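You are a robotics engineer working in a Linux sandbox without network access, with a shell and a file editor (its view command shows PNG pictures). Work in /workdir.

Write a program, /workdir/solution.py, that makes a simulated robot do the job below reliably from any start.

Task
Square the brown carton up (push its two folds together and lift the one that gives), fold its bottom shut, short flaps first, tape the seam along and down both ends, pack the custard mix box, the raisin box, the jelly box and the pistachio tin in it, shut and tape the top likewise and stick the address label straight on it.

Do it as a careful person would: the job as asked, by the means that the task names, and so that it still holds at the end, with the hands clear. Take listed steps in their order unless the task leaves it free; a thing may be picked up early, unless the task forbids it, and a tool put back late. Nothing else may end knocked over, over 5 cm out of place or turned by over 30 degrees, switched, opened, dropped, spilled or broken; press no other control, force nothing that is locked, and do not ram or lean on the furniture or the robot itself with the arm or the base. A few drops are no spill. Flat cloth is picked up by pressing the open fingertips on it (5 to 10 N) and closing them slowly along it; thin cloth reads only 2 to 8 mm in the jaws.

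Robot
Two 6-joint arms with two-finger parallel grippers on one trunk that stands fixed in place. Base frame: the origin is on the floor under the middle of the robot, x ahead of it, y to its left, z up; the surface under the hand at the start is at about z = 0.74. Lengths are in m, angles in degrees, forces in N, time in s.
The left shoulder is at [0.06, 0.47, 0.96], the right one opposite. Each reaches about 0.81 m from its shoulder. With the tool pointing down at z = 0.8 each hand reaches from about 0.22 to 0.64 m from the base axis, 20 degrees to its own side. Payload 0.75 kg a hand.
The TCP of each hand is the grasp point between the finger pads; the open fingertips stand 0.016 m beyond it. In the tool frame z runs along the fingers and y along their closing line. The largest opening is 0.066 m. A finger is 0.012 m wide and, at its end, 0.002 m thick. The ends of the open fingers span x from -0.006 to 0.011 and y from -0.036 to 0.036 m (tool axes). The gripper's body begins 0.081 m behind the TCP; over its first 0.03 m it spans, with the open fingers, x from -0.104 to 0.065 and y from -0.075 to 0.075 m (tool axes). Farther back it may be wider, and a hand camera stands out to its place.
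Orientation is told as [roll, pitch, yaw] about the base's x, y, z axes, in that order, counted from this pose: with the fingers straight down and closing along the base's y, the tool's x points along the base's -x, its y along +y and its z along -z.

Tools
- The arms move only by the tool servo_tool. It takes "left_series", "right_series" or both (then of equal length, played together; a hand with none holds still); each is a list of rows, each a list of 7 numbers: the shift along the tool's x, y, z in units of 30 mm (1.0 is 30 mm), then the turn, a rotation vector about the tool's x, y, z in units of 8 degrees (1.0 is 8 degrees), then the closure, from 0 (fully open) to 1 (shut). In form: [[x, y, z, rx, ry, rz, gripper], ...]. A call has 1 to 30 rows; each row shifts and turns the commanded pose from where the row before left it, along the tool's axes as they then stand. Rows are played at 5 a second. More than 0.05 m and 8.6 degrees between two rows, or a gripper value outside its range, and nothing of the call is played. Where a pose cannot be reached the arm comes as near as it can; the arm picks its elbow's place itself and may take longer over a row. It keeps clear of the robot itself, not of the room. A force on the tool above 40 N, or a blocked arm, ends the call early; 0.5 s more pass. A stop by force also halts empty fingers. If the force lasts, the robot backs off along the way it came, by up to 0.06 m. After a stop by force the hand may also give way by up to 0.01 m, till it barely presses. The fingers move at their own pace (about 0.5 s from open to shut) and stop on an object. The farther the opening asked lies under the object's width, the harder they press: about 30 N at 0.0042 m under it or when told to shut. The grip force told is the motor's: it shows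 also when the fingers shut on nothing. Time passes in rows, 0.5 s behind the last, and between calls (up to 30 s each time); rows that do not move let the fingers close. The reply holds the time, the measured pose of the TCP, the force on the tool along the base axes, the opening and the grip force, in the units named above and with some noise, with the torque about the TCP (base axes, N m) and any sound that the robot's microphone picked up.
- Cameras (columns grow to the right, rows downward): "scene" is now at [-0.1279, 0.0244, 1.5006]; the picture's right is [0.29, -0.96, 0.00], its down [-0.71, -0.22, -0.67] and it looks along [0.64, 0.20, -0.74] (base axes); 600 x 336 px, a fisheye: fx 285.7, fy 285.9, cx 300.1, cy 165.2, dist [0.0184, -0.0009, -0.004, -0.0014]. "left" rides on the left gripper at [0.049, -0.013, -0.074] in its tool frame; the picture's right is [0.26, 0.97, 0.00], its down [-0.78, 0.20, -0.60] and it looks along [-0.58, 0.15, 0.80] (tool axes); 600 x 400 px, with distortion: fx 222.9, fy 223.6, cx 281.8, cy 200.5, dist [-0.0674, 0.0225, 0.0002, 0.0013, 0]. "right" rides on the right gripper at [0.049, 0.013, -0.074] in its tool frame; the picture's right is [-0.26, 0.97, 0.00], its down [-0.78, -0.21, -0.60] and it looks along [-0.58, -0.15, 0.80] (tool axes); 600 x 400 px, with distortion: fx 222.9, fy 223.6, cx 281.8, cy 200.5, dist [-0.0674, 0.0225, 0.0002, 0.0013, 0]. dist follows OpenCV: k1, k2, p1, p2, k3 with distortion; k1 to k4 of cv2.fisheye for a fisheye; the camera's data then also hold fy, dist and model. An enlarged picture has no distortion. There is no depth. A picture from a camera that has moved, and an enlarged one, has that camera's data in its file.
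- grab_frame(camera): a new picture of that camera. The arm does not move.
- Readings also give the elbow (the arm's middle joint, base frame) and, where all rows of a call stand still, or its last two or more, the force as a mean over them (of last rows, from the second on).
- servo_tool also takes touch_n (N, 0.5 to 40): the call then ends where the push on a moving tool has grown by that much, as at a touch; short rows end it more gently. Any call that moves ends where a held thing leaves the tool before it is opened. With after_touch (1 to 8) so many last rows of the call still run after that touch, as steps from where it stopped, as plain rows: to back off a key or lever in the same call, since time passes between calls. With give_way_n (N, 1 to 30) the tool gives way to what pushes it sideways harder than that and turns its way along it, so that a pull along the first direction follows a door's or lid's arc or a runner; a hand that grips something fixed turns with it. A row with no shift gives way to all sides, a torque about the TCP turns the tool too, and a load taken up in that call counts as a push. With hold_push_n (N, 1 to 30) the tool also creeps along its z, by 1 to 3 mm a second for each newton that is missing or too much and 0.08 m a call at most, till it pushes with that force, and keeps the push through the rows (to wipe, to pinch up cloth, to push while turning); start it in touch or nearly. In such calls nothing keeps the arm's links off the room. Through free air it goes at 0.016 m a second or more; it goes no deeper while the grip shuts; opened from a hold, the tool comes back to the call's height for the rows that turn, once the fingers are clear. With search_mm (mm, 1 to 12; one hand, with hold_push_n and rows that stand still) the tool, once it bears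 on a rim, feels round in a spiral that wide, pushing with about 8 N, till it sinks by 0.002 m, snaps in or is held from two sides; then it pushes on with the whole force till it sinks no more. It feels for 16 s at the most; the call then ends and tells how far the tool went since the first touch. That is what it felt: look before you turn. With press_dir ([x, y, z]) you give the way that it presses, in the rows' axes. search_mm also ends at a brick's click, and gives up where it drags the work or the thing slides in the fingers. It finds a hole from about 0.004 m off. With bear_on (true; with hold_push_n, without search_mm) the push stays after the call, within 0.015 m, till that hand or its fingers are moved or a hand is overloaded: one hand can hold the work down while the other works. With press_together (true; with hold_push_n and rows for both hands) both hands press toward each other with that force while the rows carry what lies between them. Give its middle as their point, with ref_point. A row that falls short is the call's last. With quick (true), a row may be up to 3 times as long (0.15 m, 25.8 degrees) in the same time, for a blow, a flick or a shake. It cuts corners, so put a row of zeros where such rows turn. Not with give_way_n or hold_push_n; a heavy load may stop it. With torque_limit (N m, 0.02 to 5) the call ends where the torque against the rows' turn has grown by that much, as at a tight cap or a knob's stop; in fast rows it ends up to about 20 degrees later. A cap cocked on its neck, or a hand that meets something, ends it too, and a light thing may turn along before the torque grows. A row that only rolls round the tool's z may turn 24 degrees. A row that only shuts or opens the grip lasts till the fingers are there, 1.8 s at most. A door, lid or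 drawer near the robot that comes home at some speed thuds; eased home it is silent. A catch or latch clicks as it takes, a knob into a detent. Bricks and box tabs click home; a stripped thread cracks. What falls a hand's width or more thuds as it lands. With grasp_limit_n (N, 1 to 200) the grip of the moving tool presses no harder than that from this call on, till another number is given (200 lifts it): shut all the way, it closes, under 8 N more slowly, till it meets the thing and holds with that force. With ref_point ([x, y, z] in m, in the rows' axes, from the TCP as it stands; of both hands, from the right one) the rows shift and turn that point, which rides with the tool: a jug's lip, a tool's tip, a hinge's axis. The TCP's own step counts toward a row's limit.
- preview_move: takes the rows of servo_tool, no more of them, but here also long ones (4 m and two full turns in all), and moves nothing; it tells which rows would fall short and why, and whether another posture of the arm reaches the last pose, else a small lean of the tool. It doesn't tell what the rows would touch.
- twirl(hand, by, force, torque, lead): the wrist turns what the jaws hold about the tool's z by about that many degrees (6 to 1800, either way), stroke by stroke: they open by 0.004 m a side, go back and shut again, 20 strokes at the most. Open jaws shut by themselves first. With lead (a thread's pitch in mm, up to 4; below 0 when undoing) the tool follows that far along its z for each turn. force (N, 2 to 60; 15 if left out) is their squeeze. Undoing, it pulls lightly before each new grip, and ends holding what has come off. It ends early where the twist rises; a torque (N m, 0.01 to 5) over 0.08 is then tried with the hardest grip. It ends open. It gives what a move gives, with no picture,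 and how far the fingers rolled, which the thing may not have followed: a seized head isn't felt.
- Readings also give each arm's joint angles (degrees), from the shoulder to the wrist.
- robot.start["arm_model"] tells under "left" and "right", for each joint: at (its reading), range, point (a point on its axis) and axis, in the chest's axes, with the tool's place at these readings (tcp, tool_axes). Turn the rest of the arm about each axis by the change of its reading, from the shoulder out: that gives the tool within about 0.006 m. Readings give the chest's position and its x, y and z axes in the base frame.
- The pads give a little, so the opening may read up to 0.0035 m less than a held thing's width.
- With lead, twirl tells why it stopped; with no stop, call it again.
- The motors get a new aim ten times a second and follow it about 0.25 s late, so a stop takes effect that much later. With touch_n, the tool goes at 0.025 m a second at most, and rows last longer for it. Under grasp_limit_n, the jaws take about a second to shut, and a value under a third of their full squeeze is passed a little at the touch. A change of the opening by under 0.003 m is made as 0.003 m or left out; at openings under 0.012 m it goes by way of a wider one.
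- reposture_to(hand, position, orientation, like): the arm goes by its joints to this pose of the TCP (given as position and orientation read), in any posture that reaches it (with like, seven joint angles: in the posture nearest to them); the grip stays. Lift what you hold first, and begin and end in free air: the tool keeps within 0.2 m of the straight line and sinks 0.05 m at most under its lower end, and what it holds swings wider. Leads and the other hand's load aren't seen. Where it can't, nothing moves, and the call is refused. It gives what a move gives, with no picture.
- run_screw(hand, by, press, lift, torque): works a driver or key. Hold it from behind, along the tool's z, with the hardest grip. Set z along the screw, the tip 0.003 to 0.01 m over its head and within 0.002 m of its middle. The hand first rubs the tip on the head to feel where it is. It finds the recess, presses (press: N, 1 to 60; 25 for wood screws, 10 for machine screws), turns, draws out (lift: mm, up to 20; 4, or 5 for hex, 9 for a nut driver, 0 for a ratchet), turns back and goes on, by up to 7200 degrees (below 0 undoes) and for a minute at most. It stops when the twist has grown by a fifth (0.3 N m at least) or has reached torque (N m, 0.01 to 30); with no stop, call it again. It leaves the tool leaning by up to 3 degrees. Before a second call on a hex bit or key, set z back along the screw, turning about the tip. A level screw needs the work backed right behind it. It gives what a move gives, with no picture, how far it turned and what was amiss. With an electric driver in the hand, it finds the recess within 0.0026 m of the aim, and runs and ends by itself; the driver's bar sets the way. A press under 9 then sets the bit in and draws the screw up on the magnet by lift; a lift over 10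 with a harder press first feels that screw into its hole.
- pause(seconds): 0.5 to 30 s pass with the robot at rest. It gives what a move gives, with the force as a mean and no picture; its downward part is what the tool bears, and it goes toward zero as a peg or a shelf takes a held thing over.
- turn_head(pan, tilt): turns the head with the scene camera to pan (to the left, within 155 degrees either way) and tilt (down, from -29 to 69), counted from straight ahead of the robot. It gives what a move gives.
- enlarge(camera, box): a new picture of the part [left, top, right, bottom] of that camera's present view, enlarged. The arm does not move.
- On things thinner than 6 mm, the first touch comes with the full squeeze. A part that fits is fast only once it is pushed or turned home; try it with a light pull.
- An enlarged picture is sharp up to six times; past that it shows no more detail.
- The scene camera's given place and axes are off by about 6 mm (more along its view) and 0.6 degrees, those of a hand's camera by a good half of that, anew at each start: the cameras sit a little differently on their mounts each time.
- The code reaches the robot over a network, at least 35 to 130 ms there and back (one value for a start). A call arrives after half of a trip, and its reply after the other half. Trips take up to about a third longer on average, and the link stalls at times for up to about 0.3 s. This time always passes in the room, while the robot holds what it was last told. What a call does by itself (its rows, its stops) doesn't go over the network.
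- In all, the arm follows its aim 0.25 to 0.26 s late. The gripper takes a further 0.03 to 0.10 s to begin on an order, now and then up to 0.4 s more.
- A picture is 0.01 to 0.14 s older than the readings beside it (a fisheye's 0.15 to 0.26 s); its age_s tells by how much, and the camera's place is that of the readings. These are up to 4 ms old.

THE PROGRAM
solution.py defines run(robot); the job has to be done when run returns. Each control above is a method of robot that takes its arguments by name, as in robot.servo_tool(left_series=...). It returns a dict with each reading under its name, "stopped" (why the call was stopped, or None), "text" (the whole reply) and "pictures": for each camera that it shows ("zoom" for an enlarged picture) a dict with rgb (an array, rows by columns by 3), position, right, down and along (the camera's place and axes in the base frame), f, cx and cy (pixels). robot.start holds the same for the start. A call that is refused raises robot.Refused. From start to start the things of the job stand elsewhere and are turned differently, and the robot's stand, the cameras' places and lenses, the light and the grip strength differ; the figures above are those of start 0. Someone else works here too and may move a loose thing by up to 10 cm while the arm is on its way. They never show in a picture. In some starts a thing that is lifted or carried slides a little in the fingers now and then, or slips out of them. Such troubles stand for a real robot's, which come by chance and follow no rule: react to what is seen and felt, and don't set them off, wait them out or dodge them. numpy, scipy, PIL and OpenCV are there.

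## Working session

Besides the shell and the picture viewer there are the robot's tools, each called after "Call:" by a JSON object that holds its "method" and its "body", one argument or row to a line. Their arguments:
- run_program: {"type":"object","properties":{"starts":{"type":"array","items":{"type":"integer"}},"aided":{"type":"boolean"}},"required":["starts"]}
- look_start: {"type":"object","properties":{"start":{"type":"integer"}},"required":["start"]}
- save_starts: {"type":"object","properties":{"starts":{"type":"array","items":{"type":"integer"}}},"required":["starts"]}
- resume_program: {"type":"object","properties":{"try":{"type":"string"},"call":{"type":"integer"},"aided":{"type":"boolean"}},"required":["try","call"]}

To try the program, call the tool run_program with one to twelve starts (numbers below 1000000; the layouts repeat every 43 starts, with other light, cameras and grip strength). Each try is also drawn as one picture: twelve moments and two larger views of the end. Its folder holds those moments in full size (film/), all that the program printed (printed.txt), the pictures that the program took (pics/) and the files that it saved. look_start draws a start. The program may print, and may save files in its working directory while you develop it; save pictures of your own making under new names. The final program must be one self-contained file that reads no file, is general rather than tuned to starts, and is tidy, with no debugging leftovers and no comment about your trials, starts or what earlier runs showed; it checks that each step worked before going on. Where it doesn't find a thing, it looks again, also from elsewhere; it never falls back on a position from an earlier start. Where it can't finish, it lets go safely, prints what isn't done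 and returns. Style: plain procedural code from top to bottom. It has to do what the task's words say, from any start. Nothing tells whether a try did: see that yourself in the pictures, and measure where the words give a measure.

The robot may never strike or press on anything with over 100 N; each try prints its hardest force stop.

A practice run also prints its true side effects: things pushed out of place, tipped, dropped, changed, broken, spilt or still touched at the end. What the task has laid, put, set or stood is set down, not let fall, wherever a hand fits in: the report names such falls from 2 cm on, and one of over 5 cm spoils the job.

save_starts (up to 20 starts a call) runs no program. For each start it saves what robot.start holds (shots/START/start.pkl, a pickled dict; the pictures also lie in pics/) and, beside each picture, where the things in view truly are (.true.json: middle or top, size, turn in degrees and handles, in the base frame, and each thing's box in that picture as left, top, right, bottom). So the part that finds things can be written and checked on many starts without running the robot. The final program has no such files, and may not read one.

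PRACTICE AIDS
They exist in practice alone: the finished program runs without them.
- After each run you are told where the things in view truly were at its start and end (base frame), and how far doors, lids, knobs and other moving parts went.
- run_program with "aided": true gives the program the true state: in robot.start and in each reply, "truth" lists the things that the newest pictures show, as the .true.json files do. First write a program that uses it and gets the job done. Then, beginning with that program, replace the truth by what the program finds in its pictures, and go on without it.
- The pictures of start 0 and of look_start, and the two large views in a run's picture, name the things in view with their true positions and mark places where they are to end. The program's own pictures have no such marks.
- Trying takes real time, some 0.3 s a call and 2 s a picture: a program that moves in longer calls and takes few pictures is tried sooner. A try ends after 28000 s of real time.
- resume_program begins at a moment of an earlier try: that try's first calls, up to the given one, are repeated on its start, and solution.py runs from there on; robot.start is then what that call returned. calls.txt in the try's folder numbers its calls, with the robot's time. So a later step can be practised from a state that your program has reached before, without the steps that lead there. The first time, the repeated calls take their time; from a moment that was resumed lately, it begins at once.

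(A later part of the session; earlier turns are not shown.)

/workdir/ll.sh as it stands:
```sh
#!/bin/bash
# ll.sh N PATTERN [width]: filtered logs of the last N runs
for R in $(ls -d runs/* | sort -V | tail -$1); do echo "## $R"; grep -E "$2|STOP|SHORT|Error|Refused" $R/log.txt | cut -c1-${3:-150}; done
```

Call:
{"method": "run_program", "body": {
  "starts": [87,88,91,93,95,96,97,98,99,100,101,112],
  "aided": true
}}

```text
start 87: the program ran to its end; ended at 1224 s after 719 calls; force stops 0; side effects: none; picture: runs/122_start87/film.png
truly, at the start (base frame, m): brown carton middle [0.396, -0.12, 0.742], turned -88.0 degrees; custard mix box middle [0.338, 0.145, 0.771], turned -87.0 degrees; brown carton inside top [0.349, -0.121, 0.818], turned -88.0 degrees; raisin box middle [0.448, 0.14, 0.765], turned -87.0 degrees; jelly box middle [0.448, 0.26, 0.764], turned -3.0 degrees; pistachio tin middle [0.338, 0.27, 0.771], turned -90.0 degrees; address label middle [0.591, 0.16, 0.815], turned -122.0 degrees; brown carton left bottom flap middle [0.308, -0.093, 0.748], turned to 0.0 degrees (shut 90.0, open 0.0); brown carton front bottom flap middle [0.305, -0.123, 0.742], turned to 0.0 degrees (shut 90.0, open 0.0); goods board middle [0.398, 0.2, 0.745], turned -90.0 degrees; brown carton left wall middle [0.395, -0.089, 0.748], turned to 2.0 degrees (shut 90.0, open 0.0); brown carton back bottom flap middle [0.31, -0.273, 0.751], turned to 0.0 degrees (shut 90.0, open 0.0); brown carton left top flap middle [0.482, -0.086, 0.748], turned to 0.0 degrees (shut 90.0, open 0.0); brown carton back wall middle [0.402, -0.269, 0.751], turned to 178.0 degrees (shut 90.0, open 0.0); brown carton front top flap middle [0.487, -0.116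, 0.742], turned to 0.0 degrees (shut 90.0, open 0.0); label feeder middle [0.613, 0.146, 0.777], turned -122.0 degrees
truly, at the end (base frame, m): brown carton middle [0.437, -0.169, 0.795], turned -61.0 degrees; raisin box middle [0.348, -0.168, 0.805], turned -61.0 degrees; address label middle [0.344, -0.226, 0.85], turned -151.0 degrees; red tape gun middle [0.53, -0.511, 0.769], turned 9.0 degrees; goods board middle [0.398, 0.2, 0.745], turned -90.0 degrees; brown carton right wall middle [0.422, -0.3, 0.795], turned to 90.2 degrees (shut 90.0, open 0.0); brown carton right top flap middle [0.404, -0.266, 0.844], turned to 89.9 degrees (shut 90.0, open 0.0); brown carton back top flap middle [0.336, -0.225, 0.848], turned to 90.2 degrees (shut 90.0, open 0.0)
truly, parts that move: brown carton left bottom flap turns from 90 (shut) to 0 (open) degrees: 0 at the start, 0 to 105.4 on the way, 89.7 at the end; brown carton front bottom flap turns from 90 (shut) to 0 (open) degrees: 0 at the start, -3.9 to 90.3 on the way, 90 at the end; brown carton left wall turns from 90 (shut) to 0 (open) degrees: 2 at the start, 2 to 134.6 on the way, 90.2 at the end; brown carton back bottom flap turns from 90 (shut) to 0 (open) degrees: 0 at the start, -10.9 to 90.3 on the way, 90 at the end; brown carton left top flap turns from 90 (shut) to 0 (open) degrees: 0 at the start, -12.4 to 105.5 on the way, 89.9 at the end; brown carton back wall turns from 90 (shut) to 0 (open) degrees: 178 at the start, 45.4 to 178 on the way, 89.8 at the end; brown carton front top flap turns from 90 (shut) to 0 (open) degrees: 0 at the start, -27.4 to 90.3 on the way, 90.2 at the end; brown carton right bottom flap turns from 90 (shut) to 0 (open) degrees: -0 at the start, -0 to 96 on the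 way, 89.7 at the end

start 88: the program ran to its end; ended at 1428 s after 867 calls; force stops 0; side effects: none; picture: runs/122_start88/film.png
truly, at the start (base frame, m): brown carton middle [0.427, -0.318, 0.742], turned -97.0 degrees; custard mix box middle [0.329, -0.092, 0.771], turned -97.0 degrees; brown carton inside top [0.38, -0.312, 0.818], turned -97.0 degrees; raisin box middle [0.436, -0.116, 0.765], turned -97.0 degrees; jelly box middle [0.457, 0.002, 0.764], turned -13.0 degrees; pistachio tin middle [0.351, 0.031, 0.771], turned -100.0 degrees; address label middle [0.648, -0.159, 0.815], turned -89.0 degrees; brown carton front bottom flap middle [0.336, -0.306, 0.742], turned to 0.0 degrees (shut 90.0, open 0.0); brown carton left bottom flap middle [0.344, -0.277, 0.748], turned to 0.0 degrees (shut 90.0, open 0.0); brown carton back bottom flap middle [0.317, -0.455, 0.751], turned to 0.0 degrees (shut 90.0, open 0.0); brown carton left wall middle [0.43, -0.288, 0.748], turned to 2.0 degrees (shut 90.0, open 0.0); brown carton back wall middle [0.408, -0.466, 0.751], turned to 178.0 degrees (shut 90.0, open 0.0); brown carton left top flap middle [0.517, -0.299, 0.748], turned to 0.0 degrees (shut 90.0, open 0.0); brown carton front top flap middle [0.517, -0.329, 0.742], turned to 0.0 degrees (shut 90.0, open 0.0); brown carton back top flap middle [0.498, -0.478, 0.751], turned to 0.0 degrees (shut 90.0, open 0.0); goods board middle [0.397, -0.048, 0.745], turned -100.0 degrees
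truly, at the end (base frame, m): brown carton middle [0.417, -0.275, 0.795], turned -86.0 degrees; raisin box middle [0.34, -0.234, 0.805], turned 92.0 degrees; address label middle [0.307, -0.277, 0.85], turned 4.0 degrees; brown carton right wall middle [0.347, -0.386, 0.795], turned to 90.2 degrees (shut 90.0, open 0.0); brown carton right top flap middle [0.345, -0.348, 0.844], turned to 89.8 degrees (shut 90.0, open 0.0); red tape gun middle [0.517, -0.768, 0.769], turned 24.0 degrees; brown carton back top flap middle [0.301, -0.282, 0.848], turned to 90.1 degrees (shut 90.0, open 0.0); brown carton front top flap middle [0.379, -0.278, 0.848], turned to 90.1 degrees (shut 90.0, open 0.0); brown carton back wall middle [0.263, -0.285, 0.795], turned to 89.8 degrees (shut 90.0, open 0.0); brown carton back bottom flap middle [0.301, -0.282, 0.742], turned to 90.0 degrees (shut 90.0, open 0.0)
truly, parts that move: brown carton front bottom flap turns from 90 (shut) to 0 (open) degrees: 0 at the start, -3 to 90.3 on the way, 90 at the end; brown carton left bottom flap turns from 90 (shut) to 0 (open) degrees: 0 at the start, 0 to 105.9 on the way, 89.7 at the end; brown carton back bottom flap turns from 90 (shut) to 0 (open) degrees: 0 at the start, -9 to 90.3 on the way, 90 at the end; brown carton left wall turns from 90 (shut) to 0 (open) degrees: 2 at the start, 2 to 135 on the way, 90.2 at the end; brown carton back wall turns from 90 (shut) to 0 (open) degrees: 178 at the start, 45 to 178 on the way, 89.8 at the end; brown carton left top flap turns from 90 (shut) to 0 (open) degrees: 0 at the start, -6.8 to 105.3 on the way, 89.8 at the end; brown carton front top flap turns from 90 (shut) to 0 (open) degrees: 0 at the start, -47.3 to 90.3 on the way, 90.1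 at the end; brown carton back top flap turns from 90 (shut) to 0 (open) degrees: 0 at the start, -49.7 to 90.3 on the way, 90.1 at the end

start 91: the program ran to its end; ended at 1362 s after 826 calls; force stops 0; side effects: none; picture: runs/122_start91/film.png
truly, at the start (base frame, m): brown carton middle [0.412, -0.14, 0.742], turned -74.0 degrees; custard mix box middle [0.325, 0.15, 0.771], turned -103.0 degrees; brown carton inside top [0.366, -0.152, 0.818], turned -74.0 degrees; raisin box middle [0.429, 0.115, 0.765], turned -103.0 degrees; jelly box middle [0.462, 0.231, 0.764], turned -19.0 degrees; pistachio tin middle [0.359, 0.27, 0.771], turned -106.0 degrees; address label middle [0.594, 0.128, 0.815], turned -79.0 degrees; brown carton left bottom flap middle [0.319, -0.134, 0.748], turned to 0.0 degrees (shut 90.0, open 0.0); brown carton front bottom flap middle [0.324, -0.164, 0.742], turned to 0.0 degrees (shut 90.0, open 0.0); brown carton left wall middle [0.403, -0.111, 0.748], turned to 2.0 degrees (shut 90.0, open 0.0); brown carton left top flap middle [0.488, -0.087, 0.748], turned to 0.0 degrees (shut 90.0, open 0.0); brown carton back bottom flap middle [0.364, -0.309, 0.751], turned to 0.0 degrees (shut 90.0, open 0.0); goods board middle [0.398, 0.187, 0.745], turned -106.0 degrees; brown carton front top flap middle [0.5, -0.115, 0.742], turned to 0.0 degrees (shut 90.0, open 0.0); brown carton back wall middle [0.452, -0.284, 0.751], turned to 178.0 degrees (shut 90.0, open 0.0); brown carton back top flap middle [0.54, -0.26, 0.751], turned to 0.0 degrees (shut 90.0, open 0.0)
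truly, at the end (base frame, m): brown carton middle [0.449, -0.168, 0.795], turned -59.0 degrees; raisin box middle [0.36, -0.167, 0.805], turned -60.0 degrees; address label middle [0.36, -0.223, 0.85], turned -150.0 degrees; red tape gun middle [0.482, -0.586, 0.769], turned 0.0 degrees; goods board middle [0.398, 0.187, 0.745], turned -106.0 degrees; brown carton right top flap middle [0.418, -0.266, 0.844], turned to 89.9 degrees (shut 90.0, open 0.0); brown carton right wall middle [0.437, -0.299, 0.795], turned to 89.7 degrees (shut 90.0, open 0.0); brown carton back top flap middle [0.35, -0.227, 0.848], turned to 90.2 degrees (shut 90.0, open 0.0); brown carton back wall middle [0.317, -0.246, 0.795], turned to 90.3 degrees (shut 90.0, open 0.0)
truly, parts that move: brown carton left bottom flap turns from 90 (shut) to 0 (open) degrees: 0 at the start, -0.2 to 105.8 on the way, 89.7 at the end; brown carton front bottom flap turns from 90 (shut) to 0 (open) degrees: 0 at the start, -2.2 to 90.3 on the way, 90 at the end; brown carton left wall turns from 90 (shut) to 0 (open) degrees: 2 at the start, 2 to 135 on the way, 89.7 at the end; brown carton left top flap turns from 90 (shut) to 0 (open) degrees: 0 at the start, -10.6 to 105.7 on the way, 89.9 at the end; brown carton back bottom flap turns from 90 (shut) to 0 (open) degrees: 0 at the start, -11.7 to 90.3 on the way, 90 at the end; brown carton front top flap turns from 90 (shut) to 0 (open) degrees: 0 at the start, -25 to 90.3 on the way, 90.2 at the end; brown carton back wall turns from 90 (shut) to 0 (open) degrees: 178 at the start, 45 to 178 on the way, 90.3 at the end; brown carton back top flap turns from 90 (shut) to 0 (open) degrees: 0 at the start, -55.2 to 90.3 on the way, 90.2 at the end

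start 93: the program ran to its end; ended at 1257 s after 750 calls; force stops 0; side effects: none; picture: runs/122_start93/film.png
truly, at the start (base frame, m): brown carton middle [0.398, -0.175, 0.742], turned -98.0 degrees; custard mix box middle [0.35, 0.13, 0.771], turned -105.0 degrees; brown carton inside top [0.351, -0.169, 0.818], turned -98.0 degrees; raisin box middle [0.453, 0.09, 0.765], turned -105.0 degrees; jelly box middle [0.491, 0.204, 0.764], turned -21.0 degrees; pistachio tin middle [0.389, 0.248, 0.771], turned -108.0 degrees; address label middle [0.64, 0.063, 0.815], turned -98.0 degrees; brown carton left wall middle [0.402, -0.145, 0.748], turned to 2.0 degrees (shut 90.0, open 0.0); brown carton left bottom flap middle [0.315, -0.133, 0.748], turned to 0.0 degrees (shut 90.0, open 0.0); brown carton front bottom flap middle [0.308, -0.163, 0.742], turned to 0.0 degrees (shut 90.0, open 0.0); brown carton back wall middle [0.378, -0.324, 0.751], turned to 178.0 degrees (shut 90.0, open 0.0); brown carton left top flap middle [0.489, -0.157, 0.748], turned to 0.0 degrees (shut 90.0, open 0.0); brown carton back bottom flap middle [0.287, -0.311, 0.751], turned to 0.0 degrees (shut 90.0, open 0.0); brown carton front top flap middle [0.488, -0.187, 0.742], turned to 0.0 degrees (shut 90.0, open 0.0); brown carton back top flap middle [0.468, -0.336, 0.751], turned to 0.0 degrees (shut 90.0, open 0.0); goods board middle [0.424, 0.163, 0.745], turned -108.0 degrees
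truly, at the end (base frame, m): brown carton middle [0.44, -0.159, 0.795], turned -55.0 degrees; raisin box middle [0.352, -0.166, 0.805], turned 125.0 degrees; address label middle [0.349, -0.222, 0.85], turned -145.0 degrees; red tape gun middle [0.457, -0.553, 0.769], turned 1.0 degrees; brown carton right top flap middle [0.416, -0.259, 0.844], turned to 89.9 degrees (shut 90.0, open 0.0); brown carton right wall middle [0.438, -0.291, 0.795], turned to 89.5 degrees (shut 90.0, open 0.0); goods board middle [0.424, 0.163, 0.745], turned -108.0 degrees; brown carton back top flap middle [0.346, -0.225, 0.848], turned to 90.2 degrees (shut 90.0, open 0.0); brown carton back wall middle [0.314, -0.247, 0.795], turned to 90.5 degrees (shut 90.0, open 0.0)
truly, parts that move: brown carton left wall turns from 90 (shut) to 0 (open) degrees: 2 at the start, 2 to 134.8 on the way, 89.5 at the end; brown carton left bottom flap turns from 90 (shut) to 0 (open) degrees: 0 at the start, 0 to 105.4 on the way, 89.7 at the end; brown carton front bottom flap turns from 90 (shut) to 0 (open) degrees: 0 at the start, -3.7 to 90.3 on the way, 90 at the end; brown carton back wall turns from 90 (shut) to 0 (open) degrees: 178 at the start, 45.2 to 178 on the way, 90.5 at the end; brown carton left top flap turns from 90 (shut) to 0 (open) degrees: 0 at the start, -6.2 to 105.6 on the way, 89.9 at the end; brown carton back bottom flap turns from 90 (shut) to 0 (open) degrees: 0 at the start, -11.3 to 90.3 on the way, 90 at the end; brown carton front top flap turns from 90 (shut) to 0 (open) degrees: 0 at the start, -41.4 to 90.3 on the way, 90.1 at the end; brown carton back top flap turns from 90 (shut) to 0 (open) degrees: 0 at the start, -50.8 to 90.3 on the way, 90.2 at the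 end

start 95: the program ran to its end; ended at 1242 s after 748 calls; force stops 0; side effects: none; picture: runs/122_start95/film.png
truly, at the start (base frame, m): brown carton middle [0.402, -0.173, 0.742], turned -91.0 degrees; custard mix box middle [0.319, 0.089, 0.771], turned -91.0 degrees; brown carton inside top [0.355, -0.172, 0.818], turned -91.0 degrees; raisin box middle [0.428, 0.076, 0.765], turned -91.0 degrees; jelly box middle [0.438, 0.195, 0.764], turned -7.0 degrees; pistachio tin middle [0.329, 0.214, 0.771], turned -94.0 degrees; address label middle [0.623, 0.057, 0.815], turned -116.0 degrees; brown carton left bottom flap middle [0.315, -0.141, 0.748], turned to 0.0 degrees (shut 90.0, open 0.0); brown carton front bottom flap middle [0.311, -0.171, 0.742], turned to 0.0 degrees (shut 90.0, open 0.0); brown carton left wall middle [0.403, -0.143, 0.748], turned to 2.0 degrees (shut 90.0, open 0.0); brown carton left top flap middle [0.49, -0.145, 0.748], turned to 0.0 degrees (shut 90.0, open 0.0); brown carton back bottom flap middle [0.307, -0.321, 0.751], turned to 0.0 degrees (shut 90.0, open 0.0); goods board middle [0.383, 0.139, 0.745], turned -94.0 degrees; brown carton front top flap middle [0.493, -0.175, 0.742], turned to 0.0 degrees (shut 90.0, open 0.0); brown carton back wall middle [0.399, -0.323, 0.751], turned to 178.0 degrees (shut 90.0, open 0.0); brown carton back top flap middle [0.49, -0.325, 0.751], turned to 0.0 degrees (shut 90.0, open 0.0)
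truly, at the end (base frame, m): brown carton middle [0.44, -0.164, 0.795], turned -55.0 degrees; raisin box middle [0.351, -0.171, 0.805], turned -55.0 degrees; address label middle [0.353, -0.227, 0.85], turned -145.0 degrees; red tape gun middle [0.467, -0.58, 0.769], turned -4.0 degrees; brown carton right top flap middle [0.416, -0.264, 0.844], turned to 89.9 degrees (shut 90.0, open 0.0); brown carton right wall middle [0.438, -0.295, 0.795], turned to 90.3 degrees (shut 90.0, open 0.0)
truly, parts that move: brown carton left bottom flap turns from 90 (shut) to 0 (open) degrees: 0 at the start, 0 to 105.9 on the way, 89.7 at the end; brown carton front bottom flap turns from 90 (shut) to 0 (open) degrees: 0 at the start, -3 to 90.3 on the way, 90 at the end; brown carton left wall turns from 90 (shut) to 0 (open) degrees: 2 at the start, 2 to 134.9 on the way, 90.3 at the end; brown carton left top flap turns from 90 (shut) to 0 (open) degrees: 0 at the start, -11.6 to 105.8 on the way, 89.9 at the end; brown carton back bottom flap turns from 90 (shut) to 0 (open) degrees: 0 at the start, -11 to 90.3 on the way, 90 at the end; brown carton front top flap turns from 90 (shut) to 0 (open) degrees: 0 at the start, -29.1 to 90.3 on the way, 90.2 at the end; brown carton back wall turns from 90 (shut) to 0 (open) degrees: 178 at the start, 45.1 to 178 on the way, 89.7 at the end; brown carton back top flap turns from 90 (shut) to 0 (open) degrees: 0 at the start, -48.8 to 90.3 on the way, 90.2 at the end

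start 96: the program ran to its end; ended at 1321 s after 789 calls; force stops 0; side effects: none; picture: runs/122_start96/film.png
truly, at the start (base frame, m): brown carton middle [0.441, -0.085, 0.742], turned -109.0 degrees; custard mix box middle [0.288, 0.145, 0.771], turned -87.0 degrees; brown carton inside top [0.397, -0.069, 0.818], turned -109.0 degrees; raisin box middle [0.398, 0.14, 0.765], turned -87.0 degrees; jelly box middle [0.398, 0.26, 0.764], turned -3.0 degrees; pistachio tin middle [0.288, 0.27, 0.771], turned -90.0 degrees; address label middle [0.572, 0.15, 0.815], turned -90.0 degrees; goods board middle [0.348, 0.2, 0.745], turned -90.0 degrees; label feeder middle [0.598, 0.15, 0.777], turned -90.0 degrees; brown carton front bottom flap middle [0.355, -0.055, 0.742], turned to 0.0 degrees (shut 90.0, open 0.0); brown carton left bottom flap middle [0.368, -0.028, 0.748], turned to 0.0 degrees (shut 90.0, open 0.0); brown carton back bottom flap middle [0.307, -0.197, 0.751], turned to 0.0 degrees (shut 90.0, open 0.0); brown carton left wall middle [0.451, -0.056, 0.748], turned to 2.0 degrees (shut 90.0, open 0.0); brown carton back wall middle [0.393, -0.227, 0.751], turned to 178.0 degrees (shut 90.0, open 0.0); brown carton left top flap middle [0.534, -0.084, 0.748], turned to 0.0 degrees (shut 90.0, open 0.0); brown carton front top flap middle [0.528, -0.114, 0.742], turned to 0.0 degrees (shut 90.0, open 0.0)
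truly, at the end (base frame, m): brown carton middle [0.439, -0.17, 0.795], turned -59.0 degrees; raisin box middle [0.346, -0.169, 0.805], turned -60.0 degrees; address label middle [0.347, -0.224, 0.85], turned -149.0 degrees; red tape gun middle [0.484, -0.49, 0.769], turned 11.0 degrees; goods board middle [0.348, 0.2, 0.745], turned -90.0 degrees; brown carton right top flap middle [0.408, -0.268, 0.844], turned to 89.9 degrees (shut 90.0, open 0.0); brown carton right wall middle [0.427, -0.301, 0.795], turned to 89.9 degrees (shut 90.0, open 0.0); brown carton back top flap middle [0.34, -0.229, 0.848], turned to 90.2 degrees (shut 90.0, open 0.0)
truly, parts that move: brown carton front bottom flap turns from 90 (shut) to 0 (open) degrees: 0 at the start, -4 to 90.3 on the way, 90 at the end; brown carton left bottom flap turns from 90 (shut) to 0 (open) degrees: 0 at the start, 0 to 105.9 on the way, 89.7 at the end; brown carton back bottom flap turns from 90 (shut) to 0 (open) degrees: 0 at the start, -9.8 to 90.3 on the way, 90 at the end; brown carton left wall turns from 90 (shut) to 0 (open) degrees: 2 at the start, 2 to 135 on the way, 89.9 at the end; brown carton back wall turns from 90 (shut) to 0 (open) degrees: 178 at the start, 45 to 178 on the way, 90.1 at the end; brown carton left top flap turns from 90 (shut) to 0 (open) degrees: 0 at the start, -11.5 to 105.6 on the way, 89.9 at the end; brown carton front top flap turns from 90 (shut) to 0 (open) degrees: 0 at the start, -29.9 to 90.3 on the way, 90.2 at the end; brown carton back top flap turns from 90 (shut) to 0 (open) degrees: 0 at the start, -53.8 to 90.3 on the way, 90.2 at the end

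start 97: the program ran to its end; ended at 1233 s after 728 calls; force stops 0; side effects: none; picture: runs/122_start97/film.png
truly, at the start (base frame, m): custard mix box middle [0.288, 0.095, 0.771], turned -87.0 degrees; brown carton inside top [0.406, -0.123, 0.818], turned -104.0 degrees; raisin box middle [0.398, 0.09, 0.765], turned -87.0 degrees; jelly box middle [0.398, 0.21, 0.764], turned -3.0 degrees; pistachio tin middle [0.288, 0.22, 0.771], turned -90.0 degrees; address label middle [0.571, 0.067, 0.815], turned -70.0 degrees; brown carton left bottom flap middle [0.374, -0.084, 0.748], turned to 0.0 degrees (shut 90.0, open 0.0); brown carton front bottom flap middle [0.363, -0.112, 0.742], turned to 0.0 degrees (shut 90.0, open 0.0); brown carton left wall middle [0.459, -0.105, 0.748], turned to 2.0 degrees (shut 90.0, open 0.0); brown carton back bottom flap middle [0.328, -0.258, 0.751], turned to 0.0 degrees (shut 90.0, open 0.0); goods board middle [0.348, 0.15, 0.745], turned -90.0 degrees; brown carton back wall middle [0.416, -0.28, 0.751], turned to 178.0 degrees (shut 90.0, open 0.0); brown carton left top flap middle [0.544, -0.126, 0.748], turned to 0.0 degrees (shut 90.0, open 0.0); brown carton front top flap middle [0.541, -0.156, 0.742], turned to 0.0 degrees (shut 90.0, open 0.0); brown carton back top flap middle [0.505, -0.301, 0.751], turned to 0.0 degrees (shut 90.0, open 0.0); label feeder middle [0.595, 0.076, 0.777], turned -70.0 degrees
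truly, at the end (base frame, m): brown carton middle [0.439, -0.165, 0.795], turned -60.0 degrees; raisin box middle [0.35, -0.162, 0.805], turned 120.0 degrees; jelly box middle [0.396, -0.241, 0.803], turned -59.0 degrees; address label middle [0.346, -0.219, 0.85], turned -150.0 degrees; red tape gun middle [0.476, -0.544, 0.769], turned 35.0 degrees; brown carton right top flap middle [0.407, -0.263, 0.844], turned to 89.9 degrees (shut 90.0, open 0.0); brown carton right wall middle [0.426, -0.296, 0.795], turned to 89.9 degrees (shut 90.0, open 0.0); goods board middle [0.348, 0.15, 0.745], turned -90.0 degrees; brown carton back top flap middle [0.339, -0.223, 0.848], turned to 90.2 degrees (shut 90.0, open 0.0)
truly, parts that move: brown carton left bottom flap turns from 90 (shut) to 0 (open) degrees: 0 at the start, 0 to 105.5 on the way, 89.7 at the end; brown carton front bottom flap turns from 90 (shut) to 0 (open) degrees: 0 at the start, -3.1 to 90.3 on the way, 90 at the end; brown carton left wall turns from 90 (shut) to 0 (open) degrees: 2 at the start, 2 to 134.6 on the way, 89.9 at the end; brown carton back bottom flap turns from 90 (shut) to 0 (open) degrees: 0 at the start, -10.2 to 90.3 on the way, 90 at the end; brown carton back wall turns from 90 (shut) to 0 (open) degrees: 178 at the start, 45.4 to 178 on the way, 90.1 at the end; brown carton left top flap turns from 90 (shut) to 0 (open) degrees: 0 at the start, -12.4 to 105.6 on the way, 89.9 at the end; brown carton front top flap turns from 90 (shut) to 0 (open) degrees: 0 at the start, -27.9 to 90.3 on the way, 90.2 at the end; brown carton back top flap turns from 90 (shut) to 0 (open) degrees: 0 at the start, -49.5 to 90.3 on the way, 90.2 at the end

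start 98: the program ran to its end; ended at 1310 s after 761 calls; force stops 0; side effects: none; picture: runs/122_start98/film.png
truly, at the start (base frame, m): brown carton middle [0.424, -0.077, 0.742], turned -96.0 degrees; custard mix box middle [0.291, 0.18, 0.771], turned -95.0 degrees; brown carton inside top [0.377, -0.073, 0.818], turned -96.0 degrees; raisin box middle [0.399, 0.161, 0.765], turned -95.0 degrees; jelly box middle [0.415, 0.28, 0.764], turned -11.0 degrees; pistachio tin middle [0.307, 0.304, 0.771], turned -98.0 degrees; address label middle [0.545, 0.141, 0.815], turned -83.0 degrees; brown carton left bottom flap middle [0.34, -0.039, 0.748], turned to 0.0 degrees (shut 90.0, open 0.0); brown carton front bottom flap middle [0.333, -0.068, 0.742], turned to 0.0 degrees (shut 90.0, open 0.0); brown carton left wall middle [0.427, -0.047, 0.748], turned to 2.0 degrees (shut 90.0, open 0.0); brown carton back bottom flap middle [0.319, -0.217, 0.751], turned to 0.0 degrees (shut 90.0, open 0.0); brown carton back wall middle [0.409, -0.226, 0.751], turned to 178.0 degrees (shut 90.0, open 0.0); goods board middle [0.358, 0.227, 0.745], turned -98.0 degrees; brown carton left top flap middle [0.514, -0.056, 0.748], turned to 0.0 degrees (shut 90.0, open 0.0); brown carton front top flap middle [0.515, -0.086, 0.742], turned to 0.0 degrees (shut 90.0, open 0.0); brown carton back top flap middle [0.5, -0.235, 0.751], turned to 0.0 degrees (shut 90.0, open 0.0)
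truly, at the end (base frame, m): brown carton middle [0.429, -0.183, 0.795], turned -58.0 degrees; raisin box middle [0.339, -0.186, 0.805], turned 122.0 degrees; address label middle [0.339, -0.241, 0.85], turned -148.0 degrees; red tape gun middle [0.452, -0.526, 0.769], turned 2.0 degrees; goods board middle [0.358, 0.227, 0.745], turned -98.0 degrees; brown carton right top flap middle [0.401, -0.282, 0.844], turned to 89.9 degrees (shut 90.0, open 0.0); brown carton right wall middle [0.421, -0.315, 0.795], turned to 90.0 degrees (shut 90.0, open 0.0); brown carton back top flap middle [0.331, -0.245, 0.848], turned to 90.2 degrees (shut 90.0, open 0.0); brown carton back wall middle [0.299, -0.265, 0.795], turned to 90.0 degrees (shut 90.0, open 0.0)
truly, parts that move: brown carton left bottom flap turns from 90 (shut) to 0 (open) degrees: 0 at the start, 0 to 105.5 on the way, 89.7 at the end; brown carton front bottom flap turns from 90 (shut) to 0 (open) degrees: 0 at the start, -3.1 to 90.3 on the way, 90 at the end; brown carton left wall turns from 90 (shut) to 0 (open) degrees: 2 at the start, 2 to 134.7 on the way, 90 at the end; brown carton back bottom flap turns from 90 (shut) to 0 (open) degrees: 0 at the start, -11.1 to 90.3 on the way, 90 at the end; brown carton back wall turns from 90 (shut) to 0 (open) degrees: 178 at the start, 45.3 to 178 on the way, 90 at the end; brown carton left top flap turns from 90 (shut) to 0 (open) degrees: 0 at the start, -5.5 to 105.6 on the way, 89.9 at the end; brown carton front top flap turns from 90 (shut) to 0 (open) degrees: 0 at the start, -49.5 to 90.3 on the way, 90.1 at the end; brown carton back top flap turns from 90 (shut) to 0 (open) degrees: 0 at the start, -51.3 to 90.3 on the way, 90.2 at the end

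start 99: the program ran to its end; ended at 1407 s after 831 calls; force stops 0; side effects: none; picture: runs/122_start99/film.png
truly, at the start (base frame, m): brown carton middle [0.393, -0.032, 0.742], turned -76.0 degrees; custard mix box middle [0.311, 0.177, 0.771], turned -86.0 degrees; brown carton inside top [0.348, -0.043, 0.818], turned -76.0 degrees; raisin box middle [0.421, 0.174, 0.765], turned -86.0 degrees; jelly box middle [0.419, 0.294, 0.764], turned -2.0 degrees; pistachio tin middle [0.309, 0.302, 0.771], turned -89.0 degrees; address label middle [0.632, 0.216, 0.815], turned -97.0 degrees; brown carton left bottom flap middle [0.301, -0.023, 0.748], turned to 0.0 degrees (shut 90.0, open 0.0); brown carton front bottom flap middle [0.305, -0.053, 0.742], turned to 0.0 degrees (shut 90.0, open 0.0); brown carton left wall middle [0.386, -0.002, 0.748], turned to 2.0 degrees (shut 90.0, open 0.0); brown carton back bottom flap middle [0.34, -0.199, 0.751], turned to 0.0 degrees (shut 90.0, open 0.0); brown carton back wall middle [0.429, -0.177, 0.751], turned to 178.0 degrees (shut 90.0, open 0.0); goods board middle [0.37, 0.233, 0.745], turned -89.0 degrees; brown carton left top flap middle [0.471, 0.018, 0.748], turned to 0.0 degrees (shut 90.0, open 0.0); brown carton front top flap middle [0.482, -0.01, 0.742], turned to 0.0 degrees (shut 90.0, open 0.0); brown carton back top flap middle [0.518, -0.156, 0.751], turned to 0.0 degrees (shut 90.0, open 0.0)
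truly, at the end (base frame, m): brown carton middle [0.43, -0.169, 0.795], turned -57.0 degrees; raisin box middle [0.341, -0.174, 0.805], turned -57.0 degrees; address label middle [0.337, -0.231, 0.85], turned -148.0 degrees; goods board middle [0.37, 0.233, 0.745], turned -89.0 degrees; red tape gun middle [0.533, -0.481, 0.769], turned -15.0 degrees; brown carton right top flap middle [0.403, -0.27, 0.844], turned to 89.9 degrees (shut 90.0, open 0.0); brown carton right wall middle [0.424, -0.302, 0.795], turned to 89.3 degrees (shut 90.0, open 0.0); brown carton back top flap middle [0.334, -0.233, 0.848], turned to 90.2 degrees (shut 90.0, open 0.0); brown carton back wall middle [0.302, -0.254, 0.795], turned to 90.7 degrees (shut 90.0, open 0.0)
truly, parts that move: brown carton left bottom flap turns from 90 (shut) to 0 (open) degrees: 0 at the start, 0 to 105.8 on the way, 89.7 at the end; brown carton front bottom flap turns from 90 (shut) to 0 (open) degrees: 0 at the start, -2.9 to 90.3 on the way, 90 at the end; brown carton left wall turns from 90 (shut) to 0 (open) degrees: 2 at the start, 2 to 134.9 on the way, 89.3 at the end; brown carton back bottom flap turns from 90 (shut) to 0 (open) degrees: 0 at the start, -10.8 to 90.3 on the way, 90 at the end; brown carton back wall turns from 90 (shut) to 0 (open) degrees: 178 at the start, 45.1 to 178 on the way, 90.7 at the end; brown carton left top flap turns from 90 (shut) to 0 (open) degrees: 0 at the start, 0 to 100.8 on the way, 89.8 at the end; brown carton front top flap turns from 90 (shut) to 0 (open) degrees: 0 at the start, -56 to 90.3 on the way, 90.1 at the end; brown carton back top flap turns from 90 (shut) to 0 (open) degrees: 0 at the start, -51.4 to 90.3 on the way, 90.2 at the end

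start 100: the program ran to its end; ended at 1508 s after 941 calls; force stops 0; side effects: none; picture: runs/122_start100/film.png
truly, at the start (base frame, m): custard mix box middle [0.311, 0.326, 0.771], turned -169.0 degrees; brown carton inside top [0.351, -0.057, 0.818], turned 7.0 degrees; raisin box middle [0.321, 0.217, 0.765], turned -169.0 degrees; jelly box middle [0.44, 0.234, 0.764], turned -85.0 degrees; pistachio tin middle [0.434, 0.344, 0.771], turned -172.0 degrees; address label middle [0.619, 0.224, 0.815], turned -114.0 degrees; brown carton left bottom flap middle [0.326, -0.101, 0.748], turned to 0.0 degrees (shut 90.0, open 0.0); brown carton left wall middle [0.315, -0.014, 0.748], turned to 2.0 degrees (shut 90.0, open 0.0); brown carton front bottom flap middle [0.356, -0.101, 0.742], turned to 0.0 degrees (shut 90.0, open 0.0); brown carton left top flap middle [0.305, 0.073, 0.748], turned to 0.0 degrees (shut 90.0, open 0.0); brown carton back bottom flap middle [0.505, -0.083, 0.751], turned to 0.0 degrees (shut 90.0, open 0.0); brown carton front top flap middle [0.334, 0.08, 0.742], turned to 0.0 degrees (shut 90.0, open 0.0); brown carton back wall middle [0.494, 0.007, 0.751], turned to 178.0 degrees (shut 90.0, open 0.0); goods board middle [0.374, 0.275, 0.745], turned -172.0 degrees; brown carton back top flap middle [0.483, 0.098, 0.751], turned to 0.0 degrees (shut 90.0, open 0.0); label feeder middle [0.643, 0.213, 0.777], turned -114.0 degrees
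truly, at the end (base frame, m): brown carton middle [0.435, -0.188, 0.795], turned -59.0 degrees; raisin box middle [0.345, -0.185, 0.805], turned -58.0 degrees; address label middle [0.336, -0.238, 0.85], turned -148.0 degrees; red tape gun middle [0.415, -0.47, 0.769], turned 30.0 degrees; goods board middle [0.374, 0.275, 0.745], turned -172.0 degrees; brown carton right top flap middle [0.404, -0.284, 0.844], turned to 89.9 degrees (shut 90.0, open 0.0); brown carton right wall middle [0.423, -0.317, 0.795], turned to 91.2 degrees (shut 90.0, open 0.0); brown carton back top flap middle [0.334, -0.244, 0.848], turned to 90.2 degrees (shut 90.0, open 0.0); brown carton back wall middle [0.301, -0.264, 0.795], turned to 88.8 degrees (shut 90.0, open 0.0)
truly, parts that move: brown carton left bottom flap turns from 90 (shut) to 0 (open) degrees: 0 at the start, 0 to 105.6 on the way, 89.7 at the end; brown carton left wall turns from 90 (shut) to 0 (open) degrees: 2 at the start, 2 to 135 on the way, 91.2 at the end; brown carton front bottom flap turns from 90 (shut) to 0 (open) degrees: 0 at the start, -6.5 to 90.3 on the way, 90 at the end; brown carton left top flap turns from 90 (shut) to 0 (open) degrees: 0 at the start, -2.7 to 100.1 on the way, 89.9 at the end; brown carton back bottom flap turns from 90 (shut) to 0 (open) degrees: 0 at the start, -11.1 to 90.3 on the way, 90 at the end; brown carton front top flap turns from 90 (shut) to 0 (open) degrees: 0 at the start, -36.2 to 90.3 on the way, 90.2 at the end; brown carton back wall turns from 90 (shut) to 0 (open) degrees: 178 at the start, 45 to 178 on the way, 88.8 at the end; brown carton back top flap turns from 90 (shut) to 0 (open) degrees: 0 at the start, -48.5 to 90.3 on the way, 90.2 at the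 end

start 101: the program ran to its end; ended at 1246 s after 714 calls; force stops 0; side effects: none; picture: runs/122_start101/film.png
truly, at the start (base frame, m): brown carton middle [0.36, -0.169, 0.742], turned -66.0 degrees; custard mix box middle [0.299, 0.081, 0.771], turned -94.0 degrees; brown carton inside top [0.316, -0.188, 0.818], turned -66.0 degrees; raisin box middle [0.408, 0.062, 0.765], turned -94.0 degrees; jelly box middle [0.423, 0.181, 0.764], turned -10.0 degrees; pistachio tin middle [0.315, 0.205, 0.771], turned -97.0 degrees; address label middle [0.596, 0.016, 0.815], turned -89.0 degrees; goods board middle [0.366, 0.128, 0.745], turned -97.0 degrees; brown carton left wall middle [0.347, -0.142, 0.748], turned to 2.0 degrees (shut 90.0, open 0.0); brown carton left bottom flap middle [0.267, -0.177, 0.748], turned to 0.0 degrees (shut 90.0, open 0.0); brown carton front bottom flap middle [0.276, -0.206, 0.742], turned to 0.0 degrees (shut 90.0, open 0.0); brown carton left top flap middle [0.428, -0.107, 0.748], turned to 0.0 degrees (shut 90.0, open 0.0); brown carton front top flap middle [0.443, -0.133, 0.742], turned to 0.0 degrees (shut 90.0, open 0.0); brown carton back wall middle [0.42, -0.307, 0.751], turned to 178.0 degrees (shut 90.0, open 0.0); brown carton back bottom flap middle [0.336, -0.343, 0.751], turned to 0.0 degrees (shut 90.0, open 0.0); brown carton back top flap middle [0.503, -0.27, 0.751], turned to 0.0 degrees (shut 90.0, open 0.0)
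truly, at the end (base frame, m): brown carton middle [0.442, -0.178, 0.795], turned -63.0 degrees; raisin box middle [0.353, -0.172, 0.805], turned 117.0 degrees; jelly box middle [0.396, -0.254, 0.803], turned -63.0 degrees; address label middle [0.346, -0.225, 0.85], turned -153.0 degrees; red tape gun middle [0.408, -0.623, 0.769], turned 4.0 degrees; brown carton right wall middle [0.422, -0.307, 0.795], turned to 90.9 degrees (shut 90.0, open 0.0); brown carton right top flap middle [0.405, -0.273, 0.844], turned to 89.9 degrees (shut 90.0, open 0.0); brown carton back top flap middle [0.338, -0.228, 0.848], turned to 90.2 degrees (shut 90.0, open 0.0); brown carton back wall middle [0.304, -0.246, 0.795], turned to 89.1 degrees (shut 90.0, open 0.0)
truly, parts that move: brown carton left wall turns from 90 (shut) to 0 (open) degrees: 2 at the start, 2 to 135 on the way, 90.9 at the end; brown carton left bottom flap turns from 90 (shut) to 0 (open) degrees: 0 at the start, 0 to 105.6 on the way, 89.7 at the end; brown carton front bottom flap turns from 90 (shut) to 0 (open) degrees: 0 at the start, -2.3 to 90.3 on the way, 90 at the end; brown carton left top flap turns from 90 (shut) to 0 (open) degrees: 0 at the start, -12 to 105.7 on the way, 89.9 at the end; brown carton front top flap turns from 90 (shut) to 0 (open) degrees: 0 at the start, -24.8 to 90.3 on the way, 90.2 at the end; brown carton back wall turns from 90 (shut) to 0 (open) degrees: 178 at the start, 45 to 178 on the way, 89.1 at the end; brown carton back bottom flap turns from 90 (shut) to 0 (open) degrees: 0 at the start, -11.1 to 90.3 on the way, 90 at the end; brown carton back top flap turns from 90 (shut) to 0 (open) degrees: 0 at the start, -50.7 to 90.3 on the way, 90.2 at the end

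start 112: the program ran to its end; ended at 1303 s after 739 calls; force stops 0; side effects: none; picture: runs/122_start112/film.png
truly, at the start (base frame, m): brown carton middle [0.416, -0.022, 0.742], turned -102.0 degrees; custard mix box middle [0.32, 0.187, 0.771], turned -91.0 degrees; brown carton inside top [0.37, -0.012, 0.818], turned -102.0 degrees; raisin box middle [0.429, 0.175, 0.765], turned -91.0 degrees; jelly box middle [0.437, 0.295, 0.764], turned -7.0 degrees; pistachio tin middle [0.328, 0.311, 0.771], turned -94.0 degrees; address label middle [0.638, 0.141, 0.815], turned -85.0 degrees; goods board middle [0.383, 0.238, 0.745], turned -94.0 degrees; brown carton back bottom flap middle [0.294, -0.149, 0.751], turned to 0.0 degrees (shut 90.0, open 0.0); brown carton front bottom flap middle [0.326, -0.002, 0.742], turned to 0.0 degrees (shut 90.0, open 0.0); brown carton left bottom flap middle [0.337, 0.026, 0.748], turned to 0.0 degrees (shut 90.0, open 0.0); brown carton back wall middle [0.383, -0.168, 0.751], turned to 178.0 degrees (shut 90.0, open 0.0); brown carton left wall middle [0.422, 0.007, 0.748], turned to 2.0 degrees (shut 90.0, open 0.0); label feeder middle [0.664, 0.144, 0.777], turned -85.0 degrees; brown carton back top flap middle [0.472, -0.188, 0.751], turned to 0.0 degrees (shut 90.0, open 0.0); brown carton left top flap middle [0.507, -0.012, 0.748], turned to 0.0 degrees (shut 90.0, open 0.0)
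truly, at the end (base frame, m): brown carton middle [0.433, -0.186, 0.795], turned -60.0 degrees; raisin box middle [0.344, -0.184, 0.805], turned 120.0 degrees; address label middle [0.344, -0.239, 0.85], turned -149.0 degrees; goods board middle [0.383, 0.238, 0.745], turned -94.0 degrees; red tape gun middle [0.513, -0.465, 0.769], turned 10.0 degrees; brown carton right top flap middle [0.4, -0.283, 0.844], turned to 89.9 degrees (shut 90.0, open 0.0); brown carton right wall middle [0.419, -0.317, 0.795], turned to 89.9 degrees (shut 90.0, open 0.0); brown carton back top flap middle [0.333, -0.243, 0.848], turned to 90.2 degrees (shut 90.0, open 0.0); brown carton back wall middle [0.3, -0.262, 0.795], turned to 90.1 degrees (shut 90.0, open 0.0)
truly, parts that move: brown carton back bottom flap turns from 90 (shut) to 0 (open) degrees: 0 at the start, -11.4 to 90.3 on the way, 90 at the end; brown carton front bottom flap turns from 90 (shut) to 0 (open) degrees: 0 at the start, -2.5 to 90.3 on the way, 90 at the end; brown carton left bottom flap turns from 90 (shut) to 0 (open) degrees: 0 at the start, 0 to 105.5 on the way, 89.7 at the end; brown carton back wall turns from 90 (shut) to 0 (open) degrees: 178 at the start, 45 to 178 on the way, 90.1 at the end; brown carton left wall turns from 90 (shut) to 0 (open) degrees: 2 at the start, 2 to 135 on the way, 89.9 at the end; brown carton back top flap turns from 90 (shut) to 0 (open) degrees: 0 at the start, -49.2 to 90.3 on the way, 90.2 at the end; brown carton left top flap turns from 90 (shut) to 0 (open) degrees: 0 at the start, -6.3 to 105.7 on the way, 89.9 at the end; brown carton front top flap turns from 90 (shut) to 0 (open) degrees: 0 at the start, -39.4 to 90.3 on the way, 90.2 at the end
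```

```bash
cd /workdir; ./ll.sh 12 'TROUBLE|GAVE|END|^LAB|Error|FALLEN' 175; cat tapepics.py; cat clean.py; cat head.txt
```

```text
## runs/122_start87
LAB uvz=-1,-32,110 yaw=-1 tilt=0 z=[0.85, 0.85] c=371,-209
== END [719] t=1222.9
## runs/122_start88
STOP 525 stopped in row 2 (left hand): the force on the tool changed by as much as was asked; the commanded pose now li
SHORT 589 [('left hand out of reach, approached as far as the arm can', "row 10 (row 10: the arm can't take that pose from this posture; short by 0.005 m and 3.0 degrees)")]
LAB uvz=96,-69,110 yaw=-20 tilt=0 z=[0.85, 0.85] c=366,-221
== END [867] t=1427.4
## runs/122_start91
STOP 82 stopped in row 2 (right hand): the held thing left the tool; the commanded pose is now the measured one
TROUBLE [82] square the carton up: a move was stopped in row 2 (right hand): the held thing left the tool; the commanded pose is now the measured one play:244<move:279<squeeze
STOP 122 stopped in row 6 (right hand): the held thing left the tool; the commanded pose is now the measured one
TROUBLE [122] square the carton up: a move was stopped in row 6 (right hand): the held thing left the tool; the commanded pose is now the measured one play:244<move:279<squeez
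SHORT 626 [('left hand out of reach, approached as far as the arm can', "row 8 (row 8: the arm can't take that pose from this posture; short by 0.006 m and 2.0 degrees)")]
LAB uvz=-1,-27,110 yaw=0 tilt=0 z=[0.85, 0.85] c=383,-208
== END [826] t=1361.8
## runs/122_start93
LAB uvz=19,-20,110 yaw=6 tilt=0 z=[0.85, 0.85] c=375,-229
== END [750] t=1256.4
## runs/122_start95
LAB uvz=-1,-31,110 yaw=0 tilt=0 z=[0.85, 0.85] c=378,-209
== END [748] t=1241.7
## runs/122_start96
TROUBLE [83] square the carton up: a fingertip has slipped off its fold squeeze:1081<lift_fold:1091<square_up:1119<open_carton:2056<attempt:2182
LAB uvz=0,-30,110 yaw=1 tilt=0 z=[0.85, 0.85] c=373,-209
== END [789] t=1320.2
## runs/122_start97
SHORT 534 [('left hand out of reach, approached as far as the arm can', "row 8 (row 8: the arm can't take that pose from this posture; short by 0.009 m and 3.0 degrees)")]
LAB uvz=3,-31,110 yaw=0 tilt=0 z=[0.85, 0.85] c=374,-206
== END [728] t=1232.8
## runs/122_start98
LAB uvz=0,-30,110 yaw=0 tilt=0 z=[0.85, 0.851] c=364,-225
== END [761] t=1308.9
## runs/122_start99
TROUBLE [150] shut and tape the bottom: a short flap is in the way of the long one fold_long_flaps:1261<shut_flaps:2072<shut_and_tape:2086<attempt:2182
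STOP 530 stopped in row 4 (right hand): the held thing left the tool; the commanded pose is now the measured one
TROUBLE [530] pack the jelly box: a move was stopped in row 4 (right hand): the held thing left the tool; the commanded pose is now the measured one play:244<move:279<take_goo
LAB uvz=2,-34,110 yaw=-1 tilt=0 z=[0.85, 0.85] c=366,-214
== END [831] t=1406.0
## runs/122_start100
TROUBLE [304] shut and tape the bottom: the tape gun has slipped in the fingers roll:1502<tape_left_end:1584<shut_and_tape:2090<attempt:2182
LAB uvz=8,-33,110 yaw=1 tilt=0 z=[0.85, 0.85] c=368,-228
== END [941] t=1507.8
## runs/122_start101
LAB uvz=1,-31,110 yaw=0 tilt=0 z=[0.85, 0.85] c=374,-212
== END [714] t=1245.3
## runs/122_start112
LAB uvz=-1,-26,110 yaw=1 tilt=0 z=[0.85, 0.85] c=366,-225
== END [739] t=1302.1
import sys,re,glob,cv2,numpy as np
ims=[]
for d in sorted(glob.glob(f'runs/{sys.argv[1]}_*')):
    L=open(d+'/log.txt').read().split('\n')
    for i,l in enumerate(L):
        m=re.match(r'\[(\d+)\] seen (\d+) scene',l)
        if m and i+1<len(L) and L[i+1].startswith('  tape'):
            im=cv2.imread(f'{d}/seen_{int(m[2]):02}.jpg'); im=cv2.resize(im[60:560,30:530],(300,300),interpolation=cv2.INTER_AREA)
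            im=np.clip(im*(190/np.percentile(im,90)),0,255).astype(np.uint8)
            cv2.putText(im,f'{d.split("start")[1]}:{m[1]}',(3,15),0,.55,(0,0,255),2); ims.append(im)
while len(ims)%6: ims.append(ims[0]*0)
cv2.imwrite('v/m.png',np.vstack([np.hstack(ims[i:i+6]) for i in range(0,len(ims),6)]))
#!/usr/bin/env python3
"""clean.py: the final solution.py, without the logging"""
import re,b,ast,builtins
head=open('/workdir/head.txt').read()
out=[]
for line in b.sources().split('\n'):
    t=line.strip()
    if t.startswith("print(f'TROUBLE"): line=line[:len(line)-len(t)]+"print(f'Trouble while trying to {name}: {trouble}')"
    elif re.match(r"print\('(Not done|Done)",t): pass
    elif re.match(r"(LAST\.clear\(\); )?(brief|print|seen|gun_note)\(|for p in pictures: seen",t): continue
    out.append(line)
src=head+re.sub(r'\n{4,}','\n\n\n','\n'.join(out)).rstrip()+'\n'
tree=ast.parse(src); known=set(dir(builtins)); used={}
for n in ast.walk(tree):
    if isinstance(n,ast.FunctionDef): known.add(n.name)
    elif isinstance(n,ast.arg): known.add(n.arg)
    elif isinstance(n,ast.alias): known.add(n.asname or n.name)
    elif isinstance(n,ast.ExceptHandler) and n.name: known.add(n.name)
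    elif isinstance(n,ast.Name):
        if isinstance(n.ctx,ast.Store): known.add(n.id)
        else: used[n.id]=used.get(n.id,0)+1
print('unknown',set(used)-known)
for f in tree.body:
    if isinstance(f,ast.FunctionDef):
        if f.name not in used and f.name!='run': print('unused function',f.name)
        ld={n.id for n in ast.walk(f) if isinstance(n,ast.Name) and isinstance(n.ctx,ast.Load)}
        st={n.id for n in ast.walk(f) if isinstance(n,ast.Name) and isinstance(n.ctx,ast.Store)}|{n.arg for n in ast.walk(f) if isinstance(n,ast.arg)}
        if st-ld-{'_'}: print('unused in',f.name,st-ld-{'_'})
    elif isinstance(f,ast.Assign):
        for n in ast.walk(f):
            if isinstance(n,ast.Name) and isinstance(n.ctx,ast.Store) and n.id not in used and n.id.isupper(): print('unused',n.id)
open('/workdir/solution.py','w').write(src); print(len(src.split('\n')),'lines, longest',max(map(len,src.split('\n'))))
"""Squares a flat carton up, shuts and tapes its bottom, packs it, shuts and tapes its top and labels it.

Things are found by fitting their outlines to the pictures. The list STEPS at the end gives the order of the work;
each step checks its result, and is begun anew where it has gone wrong.
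"""
```

```bash
cd /workdir && python3 tapepics.py 122 && cp -r s s_122
```

```text
(no output)
```

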